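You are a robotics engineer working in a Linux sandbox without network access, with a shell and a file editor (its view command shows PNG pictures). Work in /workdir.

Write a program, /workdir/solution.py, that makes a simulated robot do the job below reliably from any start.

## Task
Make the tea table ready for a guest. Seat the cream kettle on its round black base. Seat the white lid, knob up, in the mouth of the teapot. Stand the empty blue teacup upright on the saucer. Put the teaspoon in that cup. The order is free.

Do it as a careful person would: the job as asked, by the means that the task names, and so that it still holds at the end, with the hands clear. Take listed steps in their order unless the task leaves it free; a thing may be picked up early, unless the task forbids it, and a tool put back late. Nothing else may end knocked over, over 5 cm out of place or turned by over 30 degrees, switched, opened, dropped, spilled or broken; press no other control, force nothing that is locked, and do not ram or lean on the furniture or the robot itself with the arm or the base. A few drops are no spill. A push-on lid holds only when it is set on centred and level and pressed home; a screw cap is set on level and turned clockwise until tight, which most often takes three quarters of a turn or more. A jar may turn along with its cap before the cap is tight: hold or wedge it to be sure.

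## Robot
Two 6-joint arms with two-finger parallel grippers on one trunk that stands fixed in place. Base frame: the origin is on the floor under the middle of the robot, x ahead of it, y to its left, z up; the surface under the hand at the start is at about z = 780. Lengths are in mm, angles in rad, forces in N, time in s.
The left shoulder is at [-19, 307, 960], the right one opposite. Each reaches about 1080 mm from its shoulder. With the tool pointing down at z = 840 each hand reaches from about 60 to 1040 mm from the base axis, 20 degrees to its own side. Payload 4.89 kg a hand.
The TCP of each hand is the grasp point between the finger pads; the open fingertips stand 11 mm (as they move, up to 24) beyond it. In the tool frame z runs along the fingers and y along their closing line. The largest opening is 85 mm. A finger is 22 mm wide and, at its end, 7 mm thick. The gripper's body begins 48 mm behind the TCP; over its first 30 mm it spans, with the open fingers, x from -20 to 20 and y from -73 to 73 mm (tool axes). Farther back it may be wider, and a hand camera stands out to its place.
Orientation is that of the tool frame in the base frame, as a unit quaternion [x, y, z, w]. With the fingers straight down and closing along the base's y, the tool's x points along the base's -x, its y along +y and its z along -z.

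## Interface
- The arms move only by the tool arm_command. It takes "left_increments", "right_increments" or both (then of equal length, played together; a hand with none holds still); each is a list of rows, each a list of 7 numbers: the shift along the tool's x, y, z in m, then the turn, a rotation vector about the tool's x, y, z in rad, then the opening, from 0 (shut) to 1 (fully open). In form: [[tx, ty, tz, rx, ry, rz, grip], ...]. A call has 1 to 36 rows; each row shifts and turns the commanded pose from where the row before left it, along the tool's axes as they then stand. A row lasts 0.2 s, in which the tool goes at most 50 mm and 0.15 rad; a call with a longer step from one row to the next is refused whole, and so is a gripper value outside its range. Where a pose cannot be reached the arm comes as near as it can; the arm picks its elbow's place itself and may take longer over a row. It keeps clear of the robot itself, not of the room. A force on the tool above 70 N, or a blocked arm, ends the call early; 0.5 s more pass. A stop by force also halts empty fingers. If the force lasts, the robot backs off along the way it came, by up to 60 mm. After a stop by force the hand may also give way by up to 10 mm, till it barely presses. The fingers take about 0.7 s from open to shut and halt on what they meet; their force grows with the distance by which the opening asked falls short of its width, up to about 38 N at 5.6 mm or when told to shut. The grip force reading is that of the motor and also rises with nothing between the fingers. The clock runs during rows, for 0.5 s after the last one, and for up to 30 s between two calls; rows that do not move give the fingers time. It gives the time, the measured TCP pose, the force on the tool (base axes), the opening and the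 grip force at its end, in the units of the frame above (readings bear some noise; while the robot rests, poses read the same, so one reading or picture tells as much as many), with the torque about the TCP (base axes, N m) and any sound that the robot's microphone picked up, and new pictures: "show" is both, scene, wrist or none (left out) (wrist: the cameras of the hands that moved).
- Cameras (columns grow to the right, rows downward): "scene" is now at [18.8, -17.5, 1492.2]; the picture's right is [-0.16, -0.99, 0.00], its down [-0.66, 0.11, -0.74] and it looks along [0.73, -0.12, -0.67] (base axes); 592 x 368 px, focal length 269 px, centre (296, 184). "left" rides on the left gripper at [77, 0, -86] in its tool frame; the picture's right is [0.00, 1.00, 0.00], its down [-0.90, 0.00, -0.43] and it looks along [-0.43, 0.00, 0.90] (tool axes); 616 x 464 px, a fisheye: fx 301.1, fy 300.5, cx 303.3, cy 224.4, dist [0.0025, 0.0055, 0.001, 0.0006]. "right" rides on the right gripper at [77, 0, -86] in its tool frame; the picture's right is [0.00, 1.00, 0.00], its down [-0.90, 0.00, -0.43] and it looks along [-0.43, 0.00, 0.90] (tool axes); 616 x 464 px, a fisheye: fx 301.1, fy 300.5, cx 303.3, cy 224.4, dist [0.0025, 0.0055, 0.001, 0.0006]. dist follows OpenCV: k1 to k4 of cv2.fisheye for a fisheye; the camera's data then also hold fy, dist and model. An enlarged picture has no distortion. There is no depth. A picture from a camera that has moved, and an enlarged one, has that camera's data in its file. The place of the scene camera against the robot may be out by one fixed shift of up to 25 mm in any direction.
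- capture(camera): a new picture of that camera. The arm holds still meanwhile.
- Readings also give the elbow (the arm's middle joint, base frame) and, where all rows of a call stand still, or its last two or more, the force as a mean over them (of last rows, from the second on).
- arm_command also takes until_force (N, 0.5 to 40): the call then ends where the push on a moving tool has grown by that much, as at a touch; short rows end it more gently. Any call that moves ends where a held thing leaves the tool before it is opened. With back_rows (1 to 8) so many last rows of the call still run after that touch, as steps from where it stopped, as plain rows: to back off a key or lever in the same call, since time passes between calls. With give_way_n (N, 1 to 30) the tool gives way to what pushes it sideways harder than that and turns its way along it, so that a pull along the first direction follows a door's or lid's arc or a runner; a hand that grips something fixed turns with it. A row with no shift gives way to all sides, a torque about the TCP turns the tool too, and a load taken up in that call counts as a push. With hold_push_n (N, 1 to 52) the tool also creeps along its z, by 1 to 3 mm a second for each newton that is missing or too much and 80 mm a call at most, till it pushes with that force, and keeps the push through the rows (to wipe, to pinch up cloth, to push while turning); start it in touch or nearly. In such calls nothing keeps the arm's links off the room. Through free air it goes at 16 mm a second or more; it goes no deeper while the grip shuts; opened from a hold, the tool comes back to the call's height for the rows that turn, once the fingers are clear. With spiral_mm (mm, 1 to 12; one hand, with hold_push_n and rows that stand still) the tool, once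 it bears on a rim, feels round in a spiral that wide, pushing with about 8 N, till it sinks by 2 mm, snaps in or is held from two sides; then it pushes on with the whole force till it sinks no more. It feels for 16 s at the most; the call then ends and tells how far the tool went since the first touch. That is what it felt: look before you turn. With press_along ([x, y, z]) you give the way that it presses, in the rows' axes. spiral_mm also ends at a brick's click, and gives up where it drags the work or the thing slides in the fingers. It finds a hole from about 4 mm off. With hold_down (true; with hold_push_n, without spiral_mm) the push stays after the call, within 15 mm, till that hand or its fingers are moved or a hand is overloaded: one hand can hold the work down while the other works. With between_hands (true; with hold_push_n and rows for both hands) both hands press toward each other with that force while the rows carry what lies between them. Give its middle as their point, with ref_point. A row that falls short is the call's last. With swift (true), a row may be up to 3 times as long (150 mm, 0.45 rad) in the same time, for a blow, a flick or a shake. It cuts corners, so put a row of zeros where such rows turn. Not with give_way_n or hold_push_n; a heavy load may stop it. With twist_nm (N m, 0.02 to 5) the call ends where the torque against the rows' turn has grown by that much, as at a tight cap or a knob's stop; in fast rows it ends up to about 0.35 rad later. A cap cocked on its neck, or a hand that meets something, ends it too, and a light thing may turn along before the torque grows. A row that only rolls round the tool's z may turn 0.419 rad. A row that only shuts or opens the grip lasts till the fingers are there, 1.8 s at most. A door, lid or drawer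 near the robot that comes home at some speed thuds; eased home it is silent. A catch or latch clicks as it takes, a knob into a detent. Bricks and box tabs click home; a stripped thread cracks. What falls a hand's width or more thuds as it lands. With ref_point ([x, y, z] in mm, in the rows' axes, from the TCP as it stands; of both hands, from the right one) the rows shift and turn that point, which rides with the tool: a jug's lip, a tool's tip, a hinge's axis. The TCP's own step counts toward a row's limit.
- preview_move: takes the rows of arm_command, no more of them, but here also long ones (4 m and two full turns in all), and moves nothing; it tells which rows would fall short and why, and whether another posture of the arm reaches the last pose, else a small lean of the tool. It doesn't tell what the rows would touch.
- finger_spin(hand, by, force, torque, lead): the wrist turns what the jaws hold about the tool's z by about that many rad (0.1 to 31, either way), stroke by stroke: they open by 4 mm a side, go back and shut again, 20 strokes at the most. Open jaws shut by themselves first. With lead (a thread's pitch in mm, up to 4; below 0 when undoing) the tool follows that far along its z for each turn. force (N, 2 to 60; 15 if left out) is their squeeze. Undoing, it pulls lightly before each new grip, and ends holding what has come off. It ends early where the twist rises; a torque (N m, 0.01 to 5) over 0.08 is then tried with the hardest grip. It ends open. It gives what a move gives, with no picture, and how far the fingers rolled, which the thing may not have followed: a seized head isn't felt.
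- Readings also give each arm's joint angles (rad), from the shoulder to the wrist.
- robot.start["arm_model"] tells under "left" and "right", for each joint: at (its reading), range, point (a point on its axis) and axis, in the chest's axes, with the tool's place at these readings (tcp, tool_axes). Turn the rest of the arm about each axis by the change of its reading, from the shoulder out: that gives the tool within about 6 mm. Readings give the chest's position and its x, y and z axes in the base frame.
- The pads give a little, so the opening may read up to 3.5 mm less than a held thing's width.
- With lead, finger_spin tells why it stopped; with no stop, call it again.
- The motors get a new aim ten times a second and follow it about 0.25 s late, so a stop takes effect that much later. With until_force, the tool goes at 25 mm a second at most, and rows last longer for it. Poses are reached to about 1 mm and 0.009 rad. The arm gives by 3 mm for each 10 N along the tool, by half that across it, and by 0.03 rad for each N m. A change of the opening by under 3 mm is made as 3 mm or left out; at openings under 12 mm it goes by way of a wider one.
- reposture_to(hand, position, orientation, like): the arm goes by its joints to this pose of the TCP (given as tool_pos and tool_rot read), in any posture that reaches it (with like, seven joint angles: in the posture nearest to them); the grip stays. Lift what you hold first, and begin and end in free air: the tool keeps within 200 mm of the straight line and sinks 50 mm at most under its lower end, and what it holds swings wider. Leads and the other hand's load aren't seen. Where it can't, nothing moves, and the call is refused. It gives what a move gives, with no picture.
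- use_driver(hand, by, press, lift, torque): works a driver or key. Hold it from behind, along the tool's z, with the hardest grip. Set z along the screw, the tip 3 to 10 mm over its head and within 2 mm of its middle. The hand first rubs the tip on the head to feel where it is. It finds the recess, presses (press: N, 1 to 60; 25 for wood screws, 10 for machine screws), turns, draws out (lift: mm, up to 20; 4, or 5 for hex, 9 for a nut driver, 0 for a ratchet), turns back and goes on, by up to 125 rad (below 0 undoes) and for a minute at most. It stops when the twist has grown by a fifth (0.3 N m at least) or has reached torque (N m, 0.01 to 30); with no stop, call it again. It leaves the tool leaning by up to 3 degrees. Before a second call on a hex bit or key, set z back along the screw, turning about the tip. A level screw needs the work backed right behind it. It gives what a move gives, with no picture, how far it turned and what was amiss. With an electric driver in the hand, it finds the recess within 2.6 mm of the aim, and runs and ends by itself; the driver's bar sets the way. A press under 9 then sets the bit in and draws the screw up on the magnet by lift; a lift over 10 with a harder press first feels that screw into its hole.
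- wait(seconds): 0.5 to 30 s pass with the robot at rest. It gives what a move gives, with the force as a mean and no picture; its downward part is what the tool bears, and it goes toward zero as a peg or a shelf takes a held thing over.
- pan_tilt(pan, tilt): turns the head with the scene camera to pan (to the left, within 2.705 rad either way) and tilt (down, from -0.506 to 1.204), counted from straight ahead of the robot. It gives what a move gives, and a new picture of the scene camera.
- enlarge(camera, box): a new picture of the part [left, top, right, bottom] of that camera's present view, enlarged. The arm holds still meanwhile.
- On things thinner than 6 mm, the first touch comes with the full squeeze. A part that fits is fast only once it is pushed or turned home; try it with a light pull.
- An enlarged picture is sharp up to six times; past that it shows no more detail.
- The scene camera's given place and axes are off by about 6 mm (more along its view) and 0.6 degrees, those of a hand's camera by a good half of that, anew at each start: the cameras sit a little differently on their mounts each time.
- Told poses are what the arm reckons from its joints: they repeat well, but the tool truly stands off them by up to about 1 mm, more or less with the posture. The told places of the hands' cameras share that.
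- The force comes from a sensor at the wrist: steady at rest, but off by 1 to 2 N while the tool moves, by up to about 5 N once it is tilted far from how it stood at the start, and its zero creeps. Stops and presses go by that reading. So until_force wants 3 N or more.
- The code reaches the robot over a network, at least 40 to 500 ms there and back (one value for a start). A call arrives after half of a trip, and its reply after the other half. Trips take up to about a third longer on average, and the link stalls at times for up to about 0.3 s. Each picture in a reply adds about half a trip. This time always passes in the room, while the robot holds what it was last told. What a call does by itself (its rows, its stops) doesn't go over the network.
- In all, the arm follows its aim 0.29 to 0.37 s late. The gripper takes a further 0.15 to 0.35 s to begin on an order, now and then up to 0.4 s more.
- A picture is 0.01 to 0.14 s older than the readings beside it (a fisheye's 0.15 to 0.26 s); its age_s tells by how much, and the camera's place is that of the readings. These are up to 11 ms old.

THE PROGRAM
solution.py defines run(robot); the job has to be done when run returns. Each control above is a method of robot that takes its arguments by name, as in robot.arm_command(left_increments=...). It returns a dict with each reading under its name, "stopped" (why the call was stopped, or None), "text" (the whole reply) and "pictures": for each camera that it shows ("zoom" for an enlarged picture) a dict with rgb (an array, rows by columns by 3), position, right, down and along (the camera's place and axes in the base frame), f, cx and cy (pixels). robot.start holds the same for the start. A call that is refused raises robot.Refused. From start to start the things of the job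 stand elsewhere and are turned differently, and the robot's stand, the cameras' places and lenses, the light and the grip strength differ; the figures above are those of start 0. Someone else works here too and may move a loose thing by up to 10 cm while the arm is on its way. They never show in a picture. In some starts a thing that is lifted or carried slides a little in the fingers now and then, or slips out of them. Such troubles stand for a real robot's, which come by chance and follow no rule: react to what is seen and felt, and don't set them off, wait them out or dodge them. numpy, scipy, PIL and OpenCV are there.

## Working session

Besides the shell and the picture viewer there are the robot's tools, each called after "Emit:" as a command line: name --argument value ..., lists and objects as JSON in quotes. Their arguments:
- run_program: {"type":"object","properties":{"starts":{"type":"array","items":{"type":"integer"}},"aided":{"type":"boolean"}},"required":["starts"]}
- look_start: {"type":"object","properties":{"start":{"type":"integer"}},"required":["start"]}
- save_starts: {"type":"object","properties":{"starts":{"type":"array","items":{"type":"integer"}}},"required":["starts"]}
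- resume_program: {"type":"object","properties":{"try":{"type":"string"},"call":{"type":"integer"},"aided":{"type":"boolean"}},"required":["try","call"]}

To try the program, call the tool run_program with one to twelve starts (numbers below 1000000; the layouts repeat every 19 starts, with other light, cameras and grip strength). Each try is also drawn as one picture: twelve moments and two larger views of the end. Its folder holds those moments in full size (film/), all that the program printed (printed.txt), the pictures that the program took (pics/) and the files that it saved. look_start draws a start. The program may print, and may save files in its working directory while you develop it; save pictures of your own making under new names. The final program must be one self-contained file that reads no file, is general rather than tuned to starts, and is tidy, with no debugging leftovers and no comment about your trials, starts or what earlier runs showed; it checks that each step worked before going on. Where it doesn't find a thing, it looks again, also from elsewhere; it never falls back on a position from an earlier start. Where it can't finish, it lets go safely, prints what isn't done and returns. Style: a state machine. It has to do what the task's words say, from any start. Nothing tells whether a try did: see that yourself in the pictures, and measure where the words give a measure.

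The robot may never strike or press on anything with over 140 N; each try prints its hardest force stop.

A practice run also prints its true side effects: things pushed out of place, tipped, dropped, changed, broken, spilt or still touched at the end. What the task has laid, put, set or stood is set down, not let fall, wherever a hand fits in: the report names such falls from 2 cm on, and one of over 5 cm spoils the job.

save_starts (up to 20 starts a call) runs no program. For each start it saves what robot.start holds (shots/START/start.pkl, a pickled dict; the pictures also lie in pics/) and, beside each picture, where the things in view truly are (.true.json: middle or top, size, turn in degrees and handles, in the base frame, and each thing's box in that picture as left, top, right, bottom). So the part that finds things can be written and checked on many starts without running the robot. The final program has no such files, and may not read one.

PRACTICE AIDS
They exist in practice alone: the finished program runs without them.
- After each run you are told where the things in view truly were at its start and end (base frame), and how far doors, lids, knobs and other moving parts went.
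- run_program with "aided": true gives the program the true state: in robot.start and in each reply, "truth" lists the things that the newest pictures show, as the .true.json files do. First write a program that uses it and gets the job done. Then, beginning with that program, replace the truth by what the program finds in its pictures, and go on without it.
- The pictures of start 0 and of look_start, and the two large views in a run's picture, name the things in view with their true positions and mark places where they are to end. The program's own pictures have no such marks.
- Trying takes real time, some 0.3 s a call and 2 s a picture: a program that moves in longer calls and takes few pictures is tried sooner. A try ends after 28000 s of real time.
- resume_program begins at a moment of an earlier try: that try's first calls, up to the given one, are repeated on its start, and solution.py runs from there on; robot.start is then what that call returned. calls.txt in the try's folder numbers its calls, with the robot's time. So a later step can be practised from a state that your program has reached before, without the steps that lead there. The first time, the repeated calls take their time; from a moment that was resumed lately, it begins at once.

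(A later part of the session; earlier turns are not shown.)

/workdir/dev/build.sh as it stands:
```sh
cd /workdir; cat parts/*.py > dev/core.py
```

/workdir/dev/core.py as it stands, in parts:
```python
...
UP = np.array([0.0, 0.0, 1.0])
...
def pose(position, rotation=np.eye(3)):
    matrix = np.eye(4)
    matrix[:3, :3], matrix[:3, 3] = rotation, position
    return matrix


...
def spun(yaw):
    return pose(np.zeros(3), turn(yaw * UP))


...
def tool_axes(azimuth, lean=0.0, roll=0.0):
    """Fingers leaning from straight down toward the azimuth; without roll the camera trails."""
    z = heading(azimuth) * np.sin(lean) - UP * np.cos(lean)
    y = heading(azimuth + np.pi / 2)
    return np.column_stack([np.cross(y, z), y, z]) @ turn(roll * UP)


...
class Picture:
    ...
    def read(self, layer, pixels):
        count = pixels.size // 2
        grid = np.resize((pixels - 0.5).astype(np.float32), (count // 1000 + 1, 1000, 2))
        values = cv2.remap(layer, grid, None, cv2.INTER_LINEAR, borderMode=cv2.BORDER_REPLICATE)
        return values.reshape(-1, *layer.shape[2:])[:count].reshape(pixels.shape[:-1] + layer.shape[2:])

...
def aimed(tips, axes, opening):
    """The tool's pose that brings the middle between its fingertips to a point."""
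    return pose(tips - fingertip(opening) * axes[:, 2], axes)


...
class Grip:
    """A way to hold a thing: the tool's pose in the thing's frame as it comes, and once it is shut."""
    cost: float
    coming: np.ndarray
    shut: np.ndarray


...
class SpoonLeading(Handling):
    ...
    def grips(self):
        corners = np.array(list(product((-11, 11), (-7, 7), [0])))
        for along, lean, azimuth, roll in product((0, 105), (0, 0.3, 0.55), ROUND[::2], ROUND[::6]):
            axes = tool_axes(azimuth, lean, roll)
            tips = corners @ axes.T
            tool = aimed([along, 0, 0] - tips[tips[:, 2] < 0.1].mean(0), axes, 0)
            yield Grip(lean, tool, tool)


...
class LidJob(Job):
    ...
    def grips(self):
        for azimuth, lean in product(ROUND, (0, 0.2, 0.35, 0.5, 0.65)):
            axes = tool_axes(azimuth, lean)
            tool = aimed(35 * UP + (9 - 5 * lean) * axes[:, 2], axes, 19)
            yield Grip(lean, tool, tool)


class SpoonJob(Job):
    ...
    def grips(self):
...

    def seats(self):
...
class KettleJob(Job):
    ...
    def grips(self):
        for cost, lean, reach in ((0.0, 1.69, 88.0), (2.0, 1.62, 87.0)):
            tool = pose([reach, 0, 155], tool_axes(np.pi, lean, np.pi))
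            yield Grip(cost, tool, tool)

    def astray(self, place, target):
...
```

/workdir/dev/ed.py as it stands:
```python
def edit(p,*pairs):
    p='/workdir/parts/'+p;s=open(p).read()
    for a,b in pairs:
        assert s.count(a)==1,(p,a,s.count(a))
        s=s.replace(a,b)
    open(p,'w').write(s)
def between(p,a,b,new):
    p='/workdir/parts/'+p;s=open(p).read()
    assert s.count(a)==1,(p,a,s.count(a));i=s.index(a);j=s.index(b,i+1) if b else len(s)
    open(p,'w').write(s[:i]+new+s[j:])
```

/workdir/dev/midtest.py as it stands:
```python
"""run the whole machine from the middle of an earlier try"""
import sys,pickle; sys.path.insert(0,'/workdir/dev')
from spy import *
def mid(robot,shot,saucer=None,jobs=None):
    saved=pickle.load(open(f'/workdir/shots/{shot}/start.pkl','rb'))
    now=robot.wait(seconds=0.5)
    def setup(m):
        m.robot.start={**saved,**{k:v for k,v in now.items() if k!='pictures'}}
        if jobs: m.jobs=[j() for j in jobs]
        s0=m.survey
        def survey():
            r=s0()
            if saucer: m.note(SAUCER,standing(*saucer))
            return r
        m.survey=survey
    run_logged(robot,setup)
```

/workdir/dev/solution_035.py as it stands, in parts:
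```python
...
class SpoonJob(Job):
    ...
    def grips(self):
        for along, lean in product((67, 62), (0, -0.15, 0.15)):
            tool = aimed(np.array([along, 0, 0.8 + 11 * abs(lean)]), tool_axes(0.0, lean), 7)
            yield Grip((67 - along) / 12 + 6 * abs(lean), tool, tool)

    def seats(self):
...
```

```bash
cd /workdir; grep -v "stopped" runs/040*/log.txt | cut -c1-170
```

```text
== grip (67, 1.5, 0, 2, 0): tilt0 18 w 7.6->7.6 ff 43 F -0.8  held tilt 18 z [20. 44.] after tilt 18
== grip (67, 1.5, 0, -2, 0): tilt0 18 w 7.6->7.6 ff 43 F -0.4  held tilt 3 z [24. 40.] after tilt 0
== grip (67, 1.5, 0, 0, 0.04): tilt0 18 w 7.6->7.6 ff 42 F -0.2  held tilt 18 z [20. 43.] after tilt 18
== grip (67, 1.5, 0, 0, -0.04): tilt0 18 w 7.6->7.6 ff 43 F -0.5  held tilt 7 z [23. 42.] after tilt 5
== grip (52, 1.5, 0, 2, 0): tilt0 0 w 6.8->6.8 ff 41 F 0.0  held tilt 3 z [24. 40.] after tilt 5
== grip (52, 1.5, 0, -2, 0): tilt0 18 w 6.8->6.8 ff 41 F -0.3  held tilt 7 z [23. 42.] after tilt 13
== grip (52, 1.5, 0, 0, 0.04): tilt0 18 w 6.8->6.8 ff 41 F -0.6  held tilt 14 z [22. 43.] after tilt 18
== grip (52, 1.5, 0, 0, -0.04): tilt0 18 w 6.8->6.8 ff 42 F -0.3  held tilt 5 z [24. 41.] after tilt 5
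== grip (52, 1.5, 0.15, 2, 0): tilt0 18 w 6.8->3.2 ff 42 F 0.0  held tilt 91 z [13. 58.] after tilt 5
== grip (52, 1.5, 0.15, -2, 0): tilt0 0 w 6.8->6.8 ff 42 F 0.0  held tilt 15 z [20. 42.] after tilt 13
== grip (52, 1.5, 0.15, 0, 0.04): tilt0 18 w 6.8->6.8 ff 42 F -0.4  held tilt 13 z [21. 42.] after tilt 18
== grip (52, 1.5, 0.15, 0, -0.04): tilt0 18 w 6.8->6.8 ff 42 F -0.7  held tilt 6 z [23. 41.] after tilt 5
== grip (45, 1.5, 0.3, 2, 0): tilt0 18 w 6.4->6.4 ff 42 F -0.4  held tilt 16 z [21. 44.] after tilt 18
== grip (45, 1.5, 0.3, -2, 0): tilt0 18 w 6.0->6.0 ff 41 F -0.6  held tilt 0 z [25. 39.] after tilt 0
== grip (45, 1.5, 0.3, 0, 0.04): tilt0 18 w 6.4->6.4 ff 41 F -0.8  held tilt 10 z [22. 42.] after tilt 18
== grip (45, 1.5, 0.3, 0, -0.04): tilt0 18 w 6.4->6.4 ff 42 F -1.0  held tilt 7 z [23. 41.] after tilt 0
== grip (60, 1.5, 0, 2, 0): tilt0 18 w 7.2->7.2 ff 42 F -0.3  held tilt 18 z [20. 43.] after tilt 18
== grip (60, 1.5, 0, -2, 0): tilt0 18 w 7.2->7.2 ff 43 F -0.4  held tilt 2 z [24. 39.] after tilt 0
== grip (60, 1.5, 0, 0, 0.04): tilt0 18 w 7.2->7.2 ff 43 F -0.8  held tilt 17 z [20. 43.] after tilt 18
== grip (60, 1.5, 0, 0, -0.04): tilt0 18 w 7.2->7.2 ff 42 F -0.8  held tilt 13 z [22. 43.] after tilt 18
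== grip (45, 1.5, -0.3, 2, 0): tilt0 18 w 6.4->6.4 ff 41 F -0.2  held tilt 17 z [20. 43.] after tilt 18
== grip (45, 1.5, -0.3, -2, 0): tilt0 18 w 6.4->6.4 ff 41 F -0.4  held tilt 2 z [24. 40.] after tilt 0
== grip (45, 1.5, -0.3, 0, 0.04): tilt0 18 w 6.4->6.4 ff 41 F -0.6  held tilt 10 z [22. 42.] after tilt 5
== grip (45, 1.5, -0.3, 0, -0.04): tilt0 13 w 6.4->6.4 ff 40 F -1.0  held tilt 12 z [22. 43.] after tilt 13
```

```bash
cd /workdir; PYTHONPATH=dev python - <<'E'
from ed import *
edit('60_jobs.py',
("""        for along, lean in product((67, 62), (0, -0.15, 0.15)):
            tool = aimed(np.array([along, 0, 0.8 + 11 * abs(lean)]), tool_axes(0.0, lean), 7)
            yield Grip((67 - along) / 12 + 6 * abs(lean), tool, tool)
""","""        for along in (67, 62):
            tool = aimed(np.array([along, 0, 0.8]), tool_axes(0.0), 7)
            yield Grip((67 - along) / 12, tool, tool)
"""))
E
grep -n "Grip(\|\.coming\|\.shut" parts/*.py | cut -c1-170
sh dev/build.sh; cp dev/core.py solution.py; cat dev/sim.py
```

```text
parts/60_jobs.py:41:            yield Grip(lean + 3 * (lean > 0.7), tool, tool)
parts/60_jobs.py:55:            yield Grip(lean, tool, tool)
parts/60_jobs.py:101:            yield Grip(2 * lean, spun(side) @ wall, spun(side) @ wall)
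parts/60_jobs.py:114:            yield Grip(lean, tool, tool)
parts/60_jobs.py:125:            yield Grip((67 - along) / 12, tool, tool)
parts/60_jobs.py:144:            yield Grip(cost, tool, tool)
parts/60_jobs.py:232:        costs = self.stroke_unease(place @ np.array([grip.coming for grip in grips]), job, job.lift)
parts/60_jobs.py:239:                totals = costs[index] + seat_costs + self.stroke_unease(ends @ grips[index].shut, job, job.rise)
parts/60_jobs.py:243:            start, end = shifted(place @ grip.coming, job.lift * UP), shifted(ends[seat] @ grip.shut, job.rise * UP)
parts/60_jobs.py:244:            if self.way_over(job, start, end, np.linalg.inv(grip.shut)) is not None:
parts/60_jobs.py:286:        room, grip, place = self.arm.room, next(job.grips()).coming, on_table(place)
parts/60_jobs.py:316:            tools = way @ grip.shut
parts/70_machine.py:187:        change = self.plan.grip.shut @ self.held
parts/70_machine.py:337:        return State.GRASP if self.hover(self.job, self.plan.grip.coming) else State.CHOOSE
parts/70_machine.py:341:        self.take(self.places[job.thing] @ grip.coming)
parts/70_machine.py:344:        self.hold(np.linalg.inv(grip.shut))
parts/70_machine.py:422:            self.lower(shifted(arm.tool, (TABLE_Z + self.plan.grip.shut[2, 3] - arm.tool[2, 3]) * UP))
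"""offline kinematic stand-in: tests the planning of the whole machine with truth-based perception.
python dev/sim.py first last [disturb]"""
import sys; sys.path.insert(0,'/workdir/dev')
from layouts import *
import os,core,time,copy,io,contextlib
class Refused(Exception): pass
class Fake:
    Refused=Refused
    def __init__(s,start,side): s.start=start;s.side=side;s.state={k:v for k,v in start.items() if k!='pictures'};s.k=Kinematics(start,side);s.n=0;s.m=None;s.rows=0;s.minfree=99
    def tool(s): return pose(s.state[s.side+'_tool_pos'],Rotation.from_quat(s.state[s.side+'_tool_rot']).as_matrix())
    def put(s,t,fl):
        q,e=s.k.inverse(t[None],fl)
        s.state=dict(s.state);s.state[s.side+'_tool_pos']=t[:3,3].copy();s.state[s.side+'_tool_rot']=Rotation.from_matrix(t[:3,:3]).as_quat()
        s.state[s.side+'_joint angles']=np.insert(q[0],2,0);s.state['stopped']=None;s.n+=1
    def arm_command(s,**k):
        rows=k[s.side+'_increments'];t=s.tool();fl=s.state[s.side+'_joint angles'][5]<0;s.rows+=len(rows)
        for r in rows: t=t@pose(np.array(r[:3])*1000,turn(r[3:6]))
        s.put(t,fl);m=s.m;w=rows[-1][6]*85
        if w==0 and m.grabbed is None and m.way_out and not np.any(rows): m.grabbed=np.linalg.inv(t)@m.true[m.job.thing];m.what=m.job.thing
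        if w>0 and m.grabbed is not None:
            m.true[m.what]=t@m.grabbed;m.grabbed=None
            p=m.true[m.what]
            if gap(p,m.true[m.job.target])>30: m.true[m.what]=standing(*p[:2,3],0,yaw_of(p))
        s.state[s.side+'_width']=w or np.mean(m.job.widths)
        if m.grabbed is not None and 'until_force' in k and t[2,3]<s.z-5:   # lowering: stop at the seat
            p=t@m.grabbed;tg=m.true[m.job.target]
            low=(tg@m.plan.seat)[2,3] if gap(p,tg)<30 and m.plan else 840
            if p[2,3]<low: s.put(shifted(t,(low-p[2,3])*UP),fl);s.state['stopped']='touch'
        s.z=s.tool()[2,3]
        return s.state
    def wait(s,seconds): s.n+=1;return s.state
    def reposture_to(s,hand,position,orientation,like): s.put(pose(position,Rotation.from_quat(orientation).as_matrix()),like[5]<0);return s.state
class Pic:
    def __init__(s,tool): s.tool=tool
Arm.snap=lambda self,*a,**k:Pic(self.tool)
core.visible_contour=lambda *a,**k:(None,None,1.0)
class Sim(TeaTable):
    def __init__(s,i,seed,disturb):
        arm,room,P=layout(i);s.rng=np.random.default_rng(seed);s.fake=Fake(arm.robot.start,arm.side);super().__init__(s.fake);s.fake.m=s;s.fake.z=0
        s.jobs=[s.jobs[int(c)] for c in os.environ.get('ORDER','0123')]
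        s.true=P;s.room0=room;s.grabbed=None;s.disturb=disturb;s.trace=[];s.moved=[]
    def prepare(s):
        t=s.room0.table;s.room=Room(Table(*(t.pose[:2,3]+s.rng.normal(0,2,2)),yaw_of(t.pose)+s.rng.normal(0,.005)));s.arm=Arm(s.fake,s.fake.side,s.room);s.planner=Planner(s.arm)
        s.room.things["unseen"] = [(*t.pose[:2, 3], 540, TABLE_Z, TABLE_Z + 235)]
        return State.SURVEY
    def survey(s):
        aside, more = OTHER_SIDES[s.surveys % 3];s.surveys+=1
        for x, y, distance, lean, roll in SURVEY_VIEWS: s.arm.look_at(apply(s.room.table.pose, [x, y, 0]), 300, distance, max(lean, more), aside, roll, ["unseen"])
        s.room.things.pop('unseen',0);s.room.things['clutter']=s.room0.things['clutter']
        for sh in s.true: s.spot(sh,None)
        return State.CHOOSE
    def spot(s,shape,pictures,near=None): s.note(shape,shifted(s.true[shape],np.r_[s.rng.normal(0,.5,2),0]));return True
    def confirm(s,shape,pictures): return gap(s.true[shape],s.places[shape])<8 and s.spot(shape,None)
    def see_held(s): s.hold(s.grabbed);return Pic(s.arm.tool)
    def shove(s,sh):
        R=Room(s.room0.table);R.things={x.name:x.cylinders(p) for x,p in s.true.items() if x is not sh};R.things['clutter']=s.room0.things['clutter']
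        for _ in range(100):
            p=shifted(s.true[sh],s.rng.uniform(40,100)*heading(s.rng.uniform(0,7)));b=placed(p[None],sh.balls)
            if R.clearance(b,floor=False)[0]>3 and R.table.inset(b[0,b[0,:,2]<865,:3]).min()>10: s.true[sh]=p;s.moved.append(sh.name);return
    def hover(s,*a,**k):
        if s.job.thing.name==s.disturb and not s.moved: s.shove(s.job.thing)
        return super().hover(*a,**k)
    def carry(s):
        if s.job.target.name==s.disturb and not s.moved and s.job.target is not CUP: s.shove(s.job.target)
        return super().carry()
    def lift_over(s):
        w=s.way_to_seat();a,b,c=(w[i]@s.held for i in (0,2,-1));s.trace.append(f"{s.job.thing.name}:{gap(a,c):.0f}@{b[2,3]-840:.0f}");return super().lift_over()
    def lead(s):
        s.trace.append('lead-'+s.job.thing.name);r=super().lead()
        if s.job.thing is SPOON: s.true[SPOON]=s.places[SPOON];s.grabbed=None
        return r
    def park(s): s.trace.append('park');return super().park()
def one(i,seed,disturb):
    m=Sim(i,seed,disturb);t0=time.process_time();out=io.StringIO()
    with contextlib.redirect_stdout(out): m.run()
    lines=out.getvalue().splitlines();cnt={}
    for l in lines: cnt[l[:50]]=cnt.get(l[:50],0)+1
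    return m,f"L{i} seed {seed} {disturb} {'OK' if len(m.done)==4 else 'FAIL'} calls {m.fake.n} rows {m.fake.rows} cpu {time.process_time()-t0:.0f} {' '.join(m.trace)} {cnt or ''}"
if __name__=='__main__':
    kinds=sys.argv[3].split(',') if len(sys.argv)>3 else ['none']
    for seed in range(int(sys.argv[1]),int(sys.argv[2])):
        for d in kinds: print(one(seed%19,seed,d)[1],flush=True)
```

```bash
cd /workdir; PYTHONPATH=dev python - <<'E'
from ed import *
import re
edit('60_jobs.py',
('''    """A way to hold a thing: the tool's pose in the thing's frame as it comes, and once it is shut."""
    cost: float
    coming: np.ndarray
    shut: np.ndarray
''','''    """A way to hold a thing: how awkward it is, and the tool's pose in the thing's frame."""
    cost: float
    tool: np.ndarray
'''),
("yield Grip(lean + 3 * (lean > 0.7), tool, tool)","yield Grip(lean + 3 * (lean > 0.7), tool)"),
("""            tool = aimed([along, 0, 0] - tips[tips[:, 2] < 0.1].mean(0), axes, 0)
            yield Grip(lean, tool, tool)
""","""            yield Grip(lean, aimed([along, 0, 0] - tips[tips[:, 2] < 0.1].mean(0), axes, 0))
"""),
("spun(side) @ wall, spun(side) @ wall)","spun(side) @ wall)"),
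("""            tool = aimed(35 * UP + (9 - 5 * lean) * axes[:, 2], axes, 19)
            yield Grip(lean, tool, tool)
""","""            yield Grip(lean, aimed(35 * UP + (9 - 5 * lean) * axes[:, 2], axes, 19))
"""),
("""            tool = aimed(np.array([along, 0, 0.8]), tool_axes(0.0), 7)
            yield Grip((67 - along) / 12, tool, tool)
""","""            yield Grip((67 - along) / 12, aimed(np.array([along, 0, 0.8]), tool_axes(0.0), 7))
"""),
("""            tool = pose([reach, 0, 155], tool_axes(np.pi, lean, np.pi))
            yield Grip(cost, tool, tool)
""","""            yield Grip(cost, pose([reach, 0, 155], tool_axes(np.pi, lean, np.pi)))
"""))
for p in ('60_jobs.py','70_machine.py'):
    p='/workdir/parts/'+p;s=open(p).read();s=re.sub(r'\.(coming|shut)\b','.tool',s);open(p,'w').write(s)
E
sh dev/build.sh; grep -n "coming" dev/core.py; cp dev/core.py solution.py
(OMP_NUM_THREADS=1 timeout 560 python dev/sim.py 0 57 spoon > /tmp/s1.txt 2>&1 &) ; OMP_NUM_THREADS=1 timeout 560 python dev/sim.py 57 114 spoon > /tmp/s2.txt 2>&1; sleep 5; cat /tmp/s1.txt /tmp/s2.txt | awk '{print $5}' | sort | uniq -c; grep -h "FAIL\|{\|lead-spoon" /tmp/s1.txt /tmp/s2.txt | cut -c1-210
```

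```text
1188:        """The cost of coming to these poses and of leaving them, along the fingers and upward."""
1329:            coming = line(drawn_back(tools[0], leading.approach), drawn_back(tools[0], 25 * (not leading.opening)))
1330:            if rank > best[0] and self.arm.leeway(coming, leading.opening) > 1:
    112 OK
L11 seed 11 spoon OK calls 113 rows 695 cpu 2 cup:140@35 lead-spoon spoon:131@124 lid:217@133 kettle:200@42 
L13 seed 13 spoon OK calls 125 rows 825 cpu 3 cup:136@35 lead-spoon spoon:167@124 lid:182@134 kettle:194@42 
L14 seed 14 spoon OK calls 152 rows 1103 cpu 12 cup:138@35 lead-spoon lead-spoon spoon:137@123 lid:183@134 lead-kettle lead-kettle kettle:193@42 
L8 seed 27 spoon OK calls 137 rows 926 cpu 4 cup:133@35 lead-spoon spoon:151@124 lid:189@134 lead-kettle kettle:192@42 
L11 seed 30 spoon OK calls 125 rows 785 cpu 3 cup:135@35 lead-spoon lead-spoon spoon:136@124 lid:176@134 kettle:203@42 
L13 seed 32 spoon OK calls 125 rows 826 cpu 3 cup:133@35 lead-spoon spoon:154@124 lid:182@134 kettle:194@42 
L14 seed 33 spoon OK calls 152 rows 1094 cpu 12 cup:138@35 lead-spoon lead-spoon spoon:137@123 lid:181@134 lead-kettle lead-kettle kettle:191@42 
L16 seed 35 spoon OK calls 138 rows 990 cpu 6 cup:138@35 lead-spoon spoon:155@123 lid:177@134 lead-kettle kettle:192@42 
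L8 seed 46 spoon OK calls 136 rows 928 cpu 4 cup:131@35 lead-spoon spoon:151@123 lid:189@133 lead-kettle kettle:192@42 
L10 seed 48 spoon OK calls 125 rows 796 cpu 3 cup:137@35 lead-spoon spoon:147@124 lid:175@134 kettle:195@42 
L11 seed 49 spoon OK calls 125 rows 784 cpu 4 cup:135@35 lead-spoon lead-spoon spoon:132@123 lid:178@133 kettle:202@42 
L14 seed 52 spoon OK calls 151 rows 1075 cpu 12 cup:135@35 lead-spoon lead-spoon spoon:135@123 lid:181@134 lead-kettle lead-kettle kettle:193@42 
L16 seed 54 spoon OK calls 138 rows 984 cpu 6 cup:145@35 lead-spoon spoon:137@123 lid:176@134 lead-kettle kettle:192@42 
L11 seed 68 spoon OK calls 114 rows 686 cpu 2 cup:138@35 lead-spoon spoon:134@124 lid:177@133 kettle:199@42 
L14 seed 71 spoon OK calls 152 rows 1098 cpu 12 cup:134@35 lead-spoon lead-spoon spoon:135@124 lid:180@134 lead-kettle lead-kettle kettle:191@42 
L5 seed 81 spoon OK calls 137 rows 925 cpu 3 cup:141@35 lead-spoon spoon:133@124 lid:177@134 lead-kettle kettle:195@42 
L11 seed 87 spoon OK calls 114 rows 684 cpu 2 cup:142@35 lead-spoon spoon:133@124 lid:177@134 kettle:203@42 
L14 seed 90 spoon OK calls 152 rows 1116 cpu 11 cup:138@35 lead-spoon lead-spoon spoon:140@124 lid:180@134 lead-kettle lead-kettle kettle:195@42 
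L16 seed 92 spoon OK calls 138 rows 976 cpu 5 cup:144@35 lead-spoon spoon:155@124 lid:176@134 lead-kettle kettle:191@42 
L18 seed 94 spoon OK calls 125 rows 851 cpu 3 cup:133@35 lead-spoon spoon:134@124 lid:180@134 kettle:190@42 
L8 seed 103 spoon OK calls 136 rows 917 cpu 4 cup:130@35 lead-spoon spoon:143@123 lid:189@134 lead-kettle kettle:194@42 
L11 seed 106 spoon OK calls 114 rows 696 cpu 3 cup:141@35 lead-spoon spoon:135@124 lid:176@134 kettle:202@42 
L14 seed 109 spoon OK calls 152 rows 1116 cpu 13 cup:135@35 lead-spoon lead-spoon spoon:135@124 lid:178@134 lead-kettle lead-kettle kettle:196@42 
```

```bash
cd /workdir; sh dev/build.sh; cp dev/core.py solution.py; cp dev/core.py dev/solution_041.py; awk 'length>120 {print FNR}' solution.py; wc -l solution.py
```

```text
1780 solution.py
```

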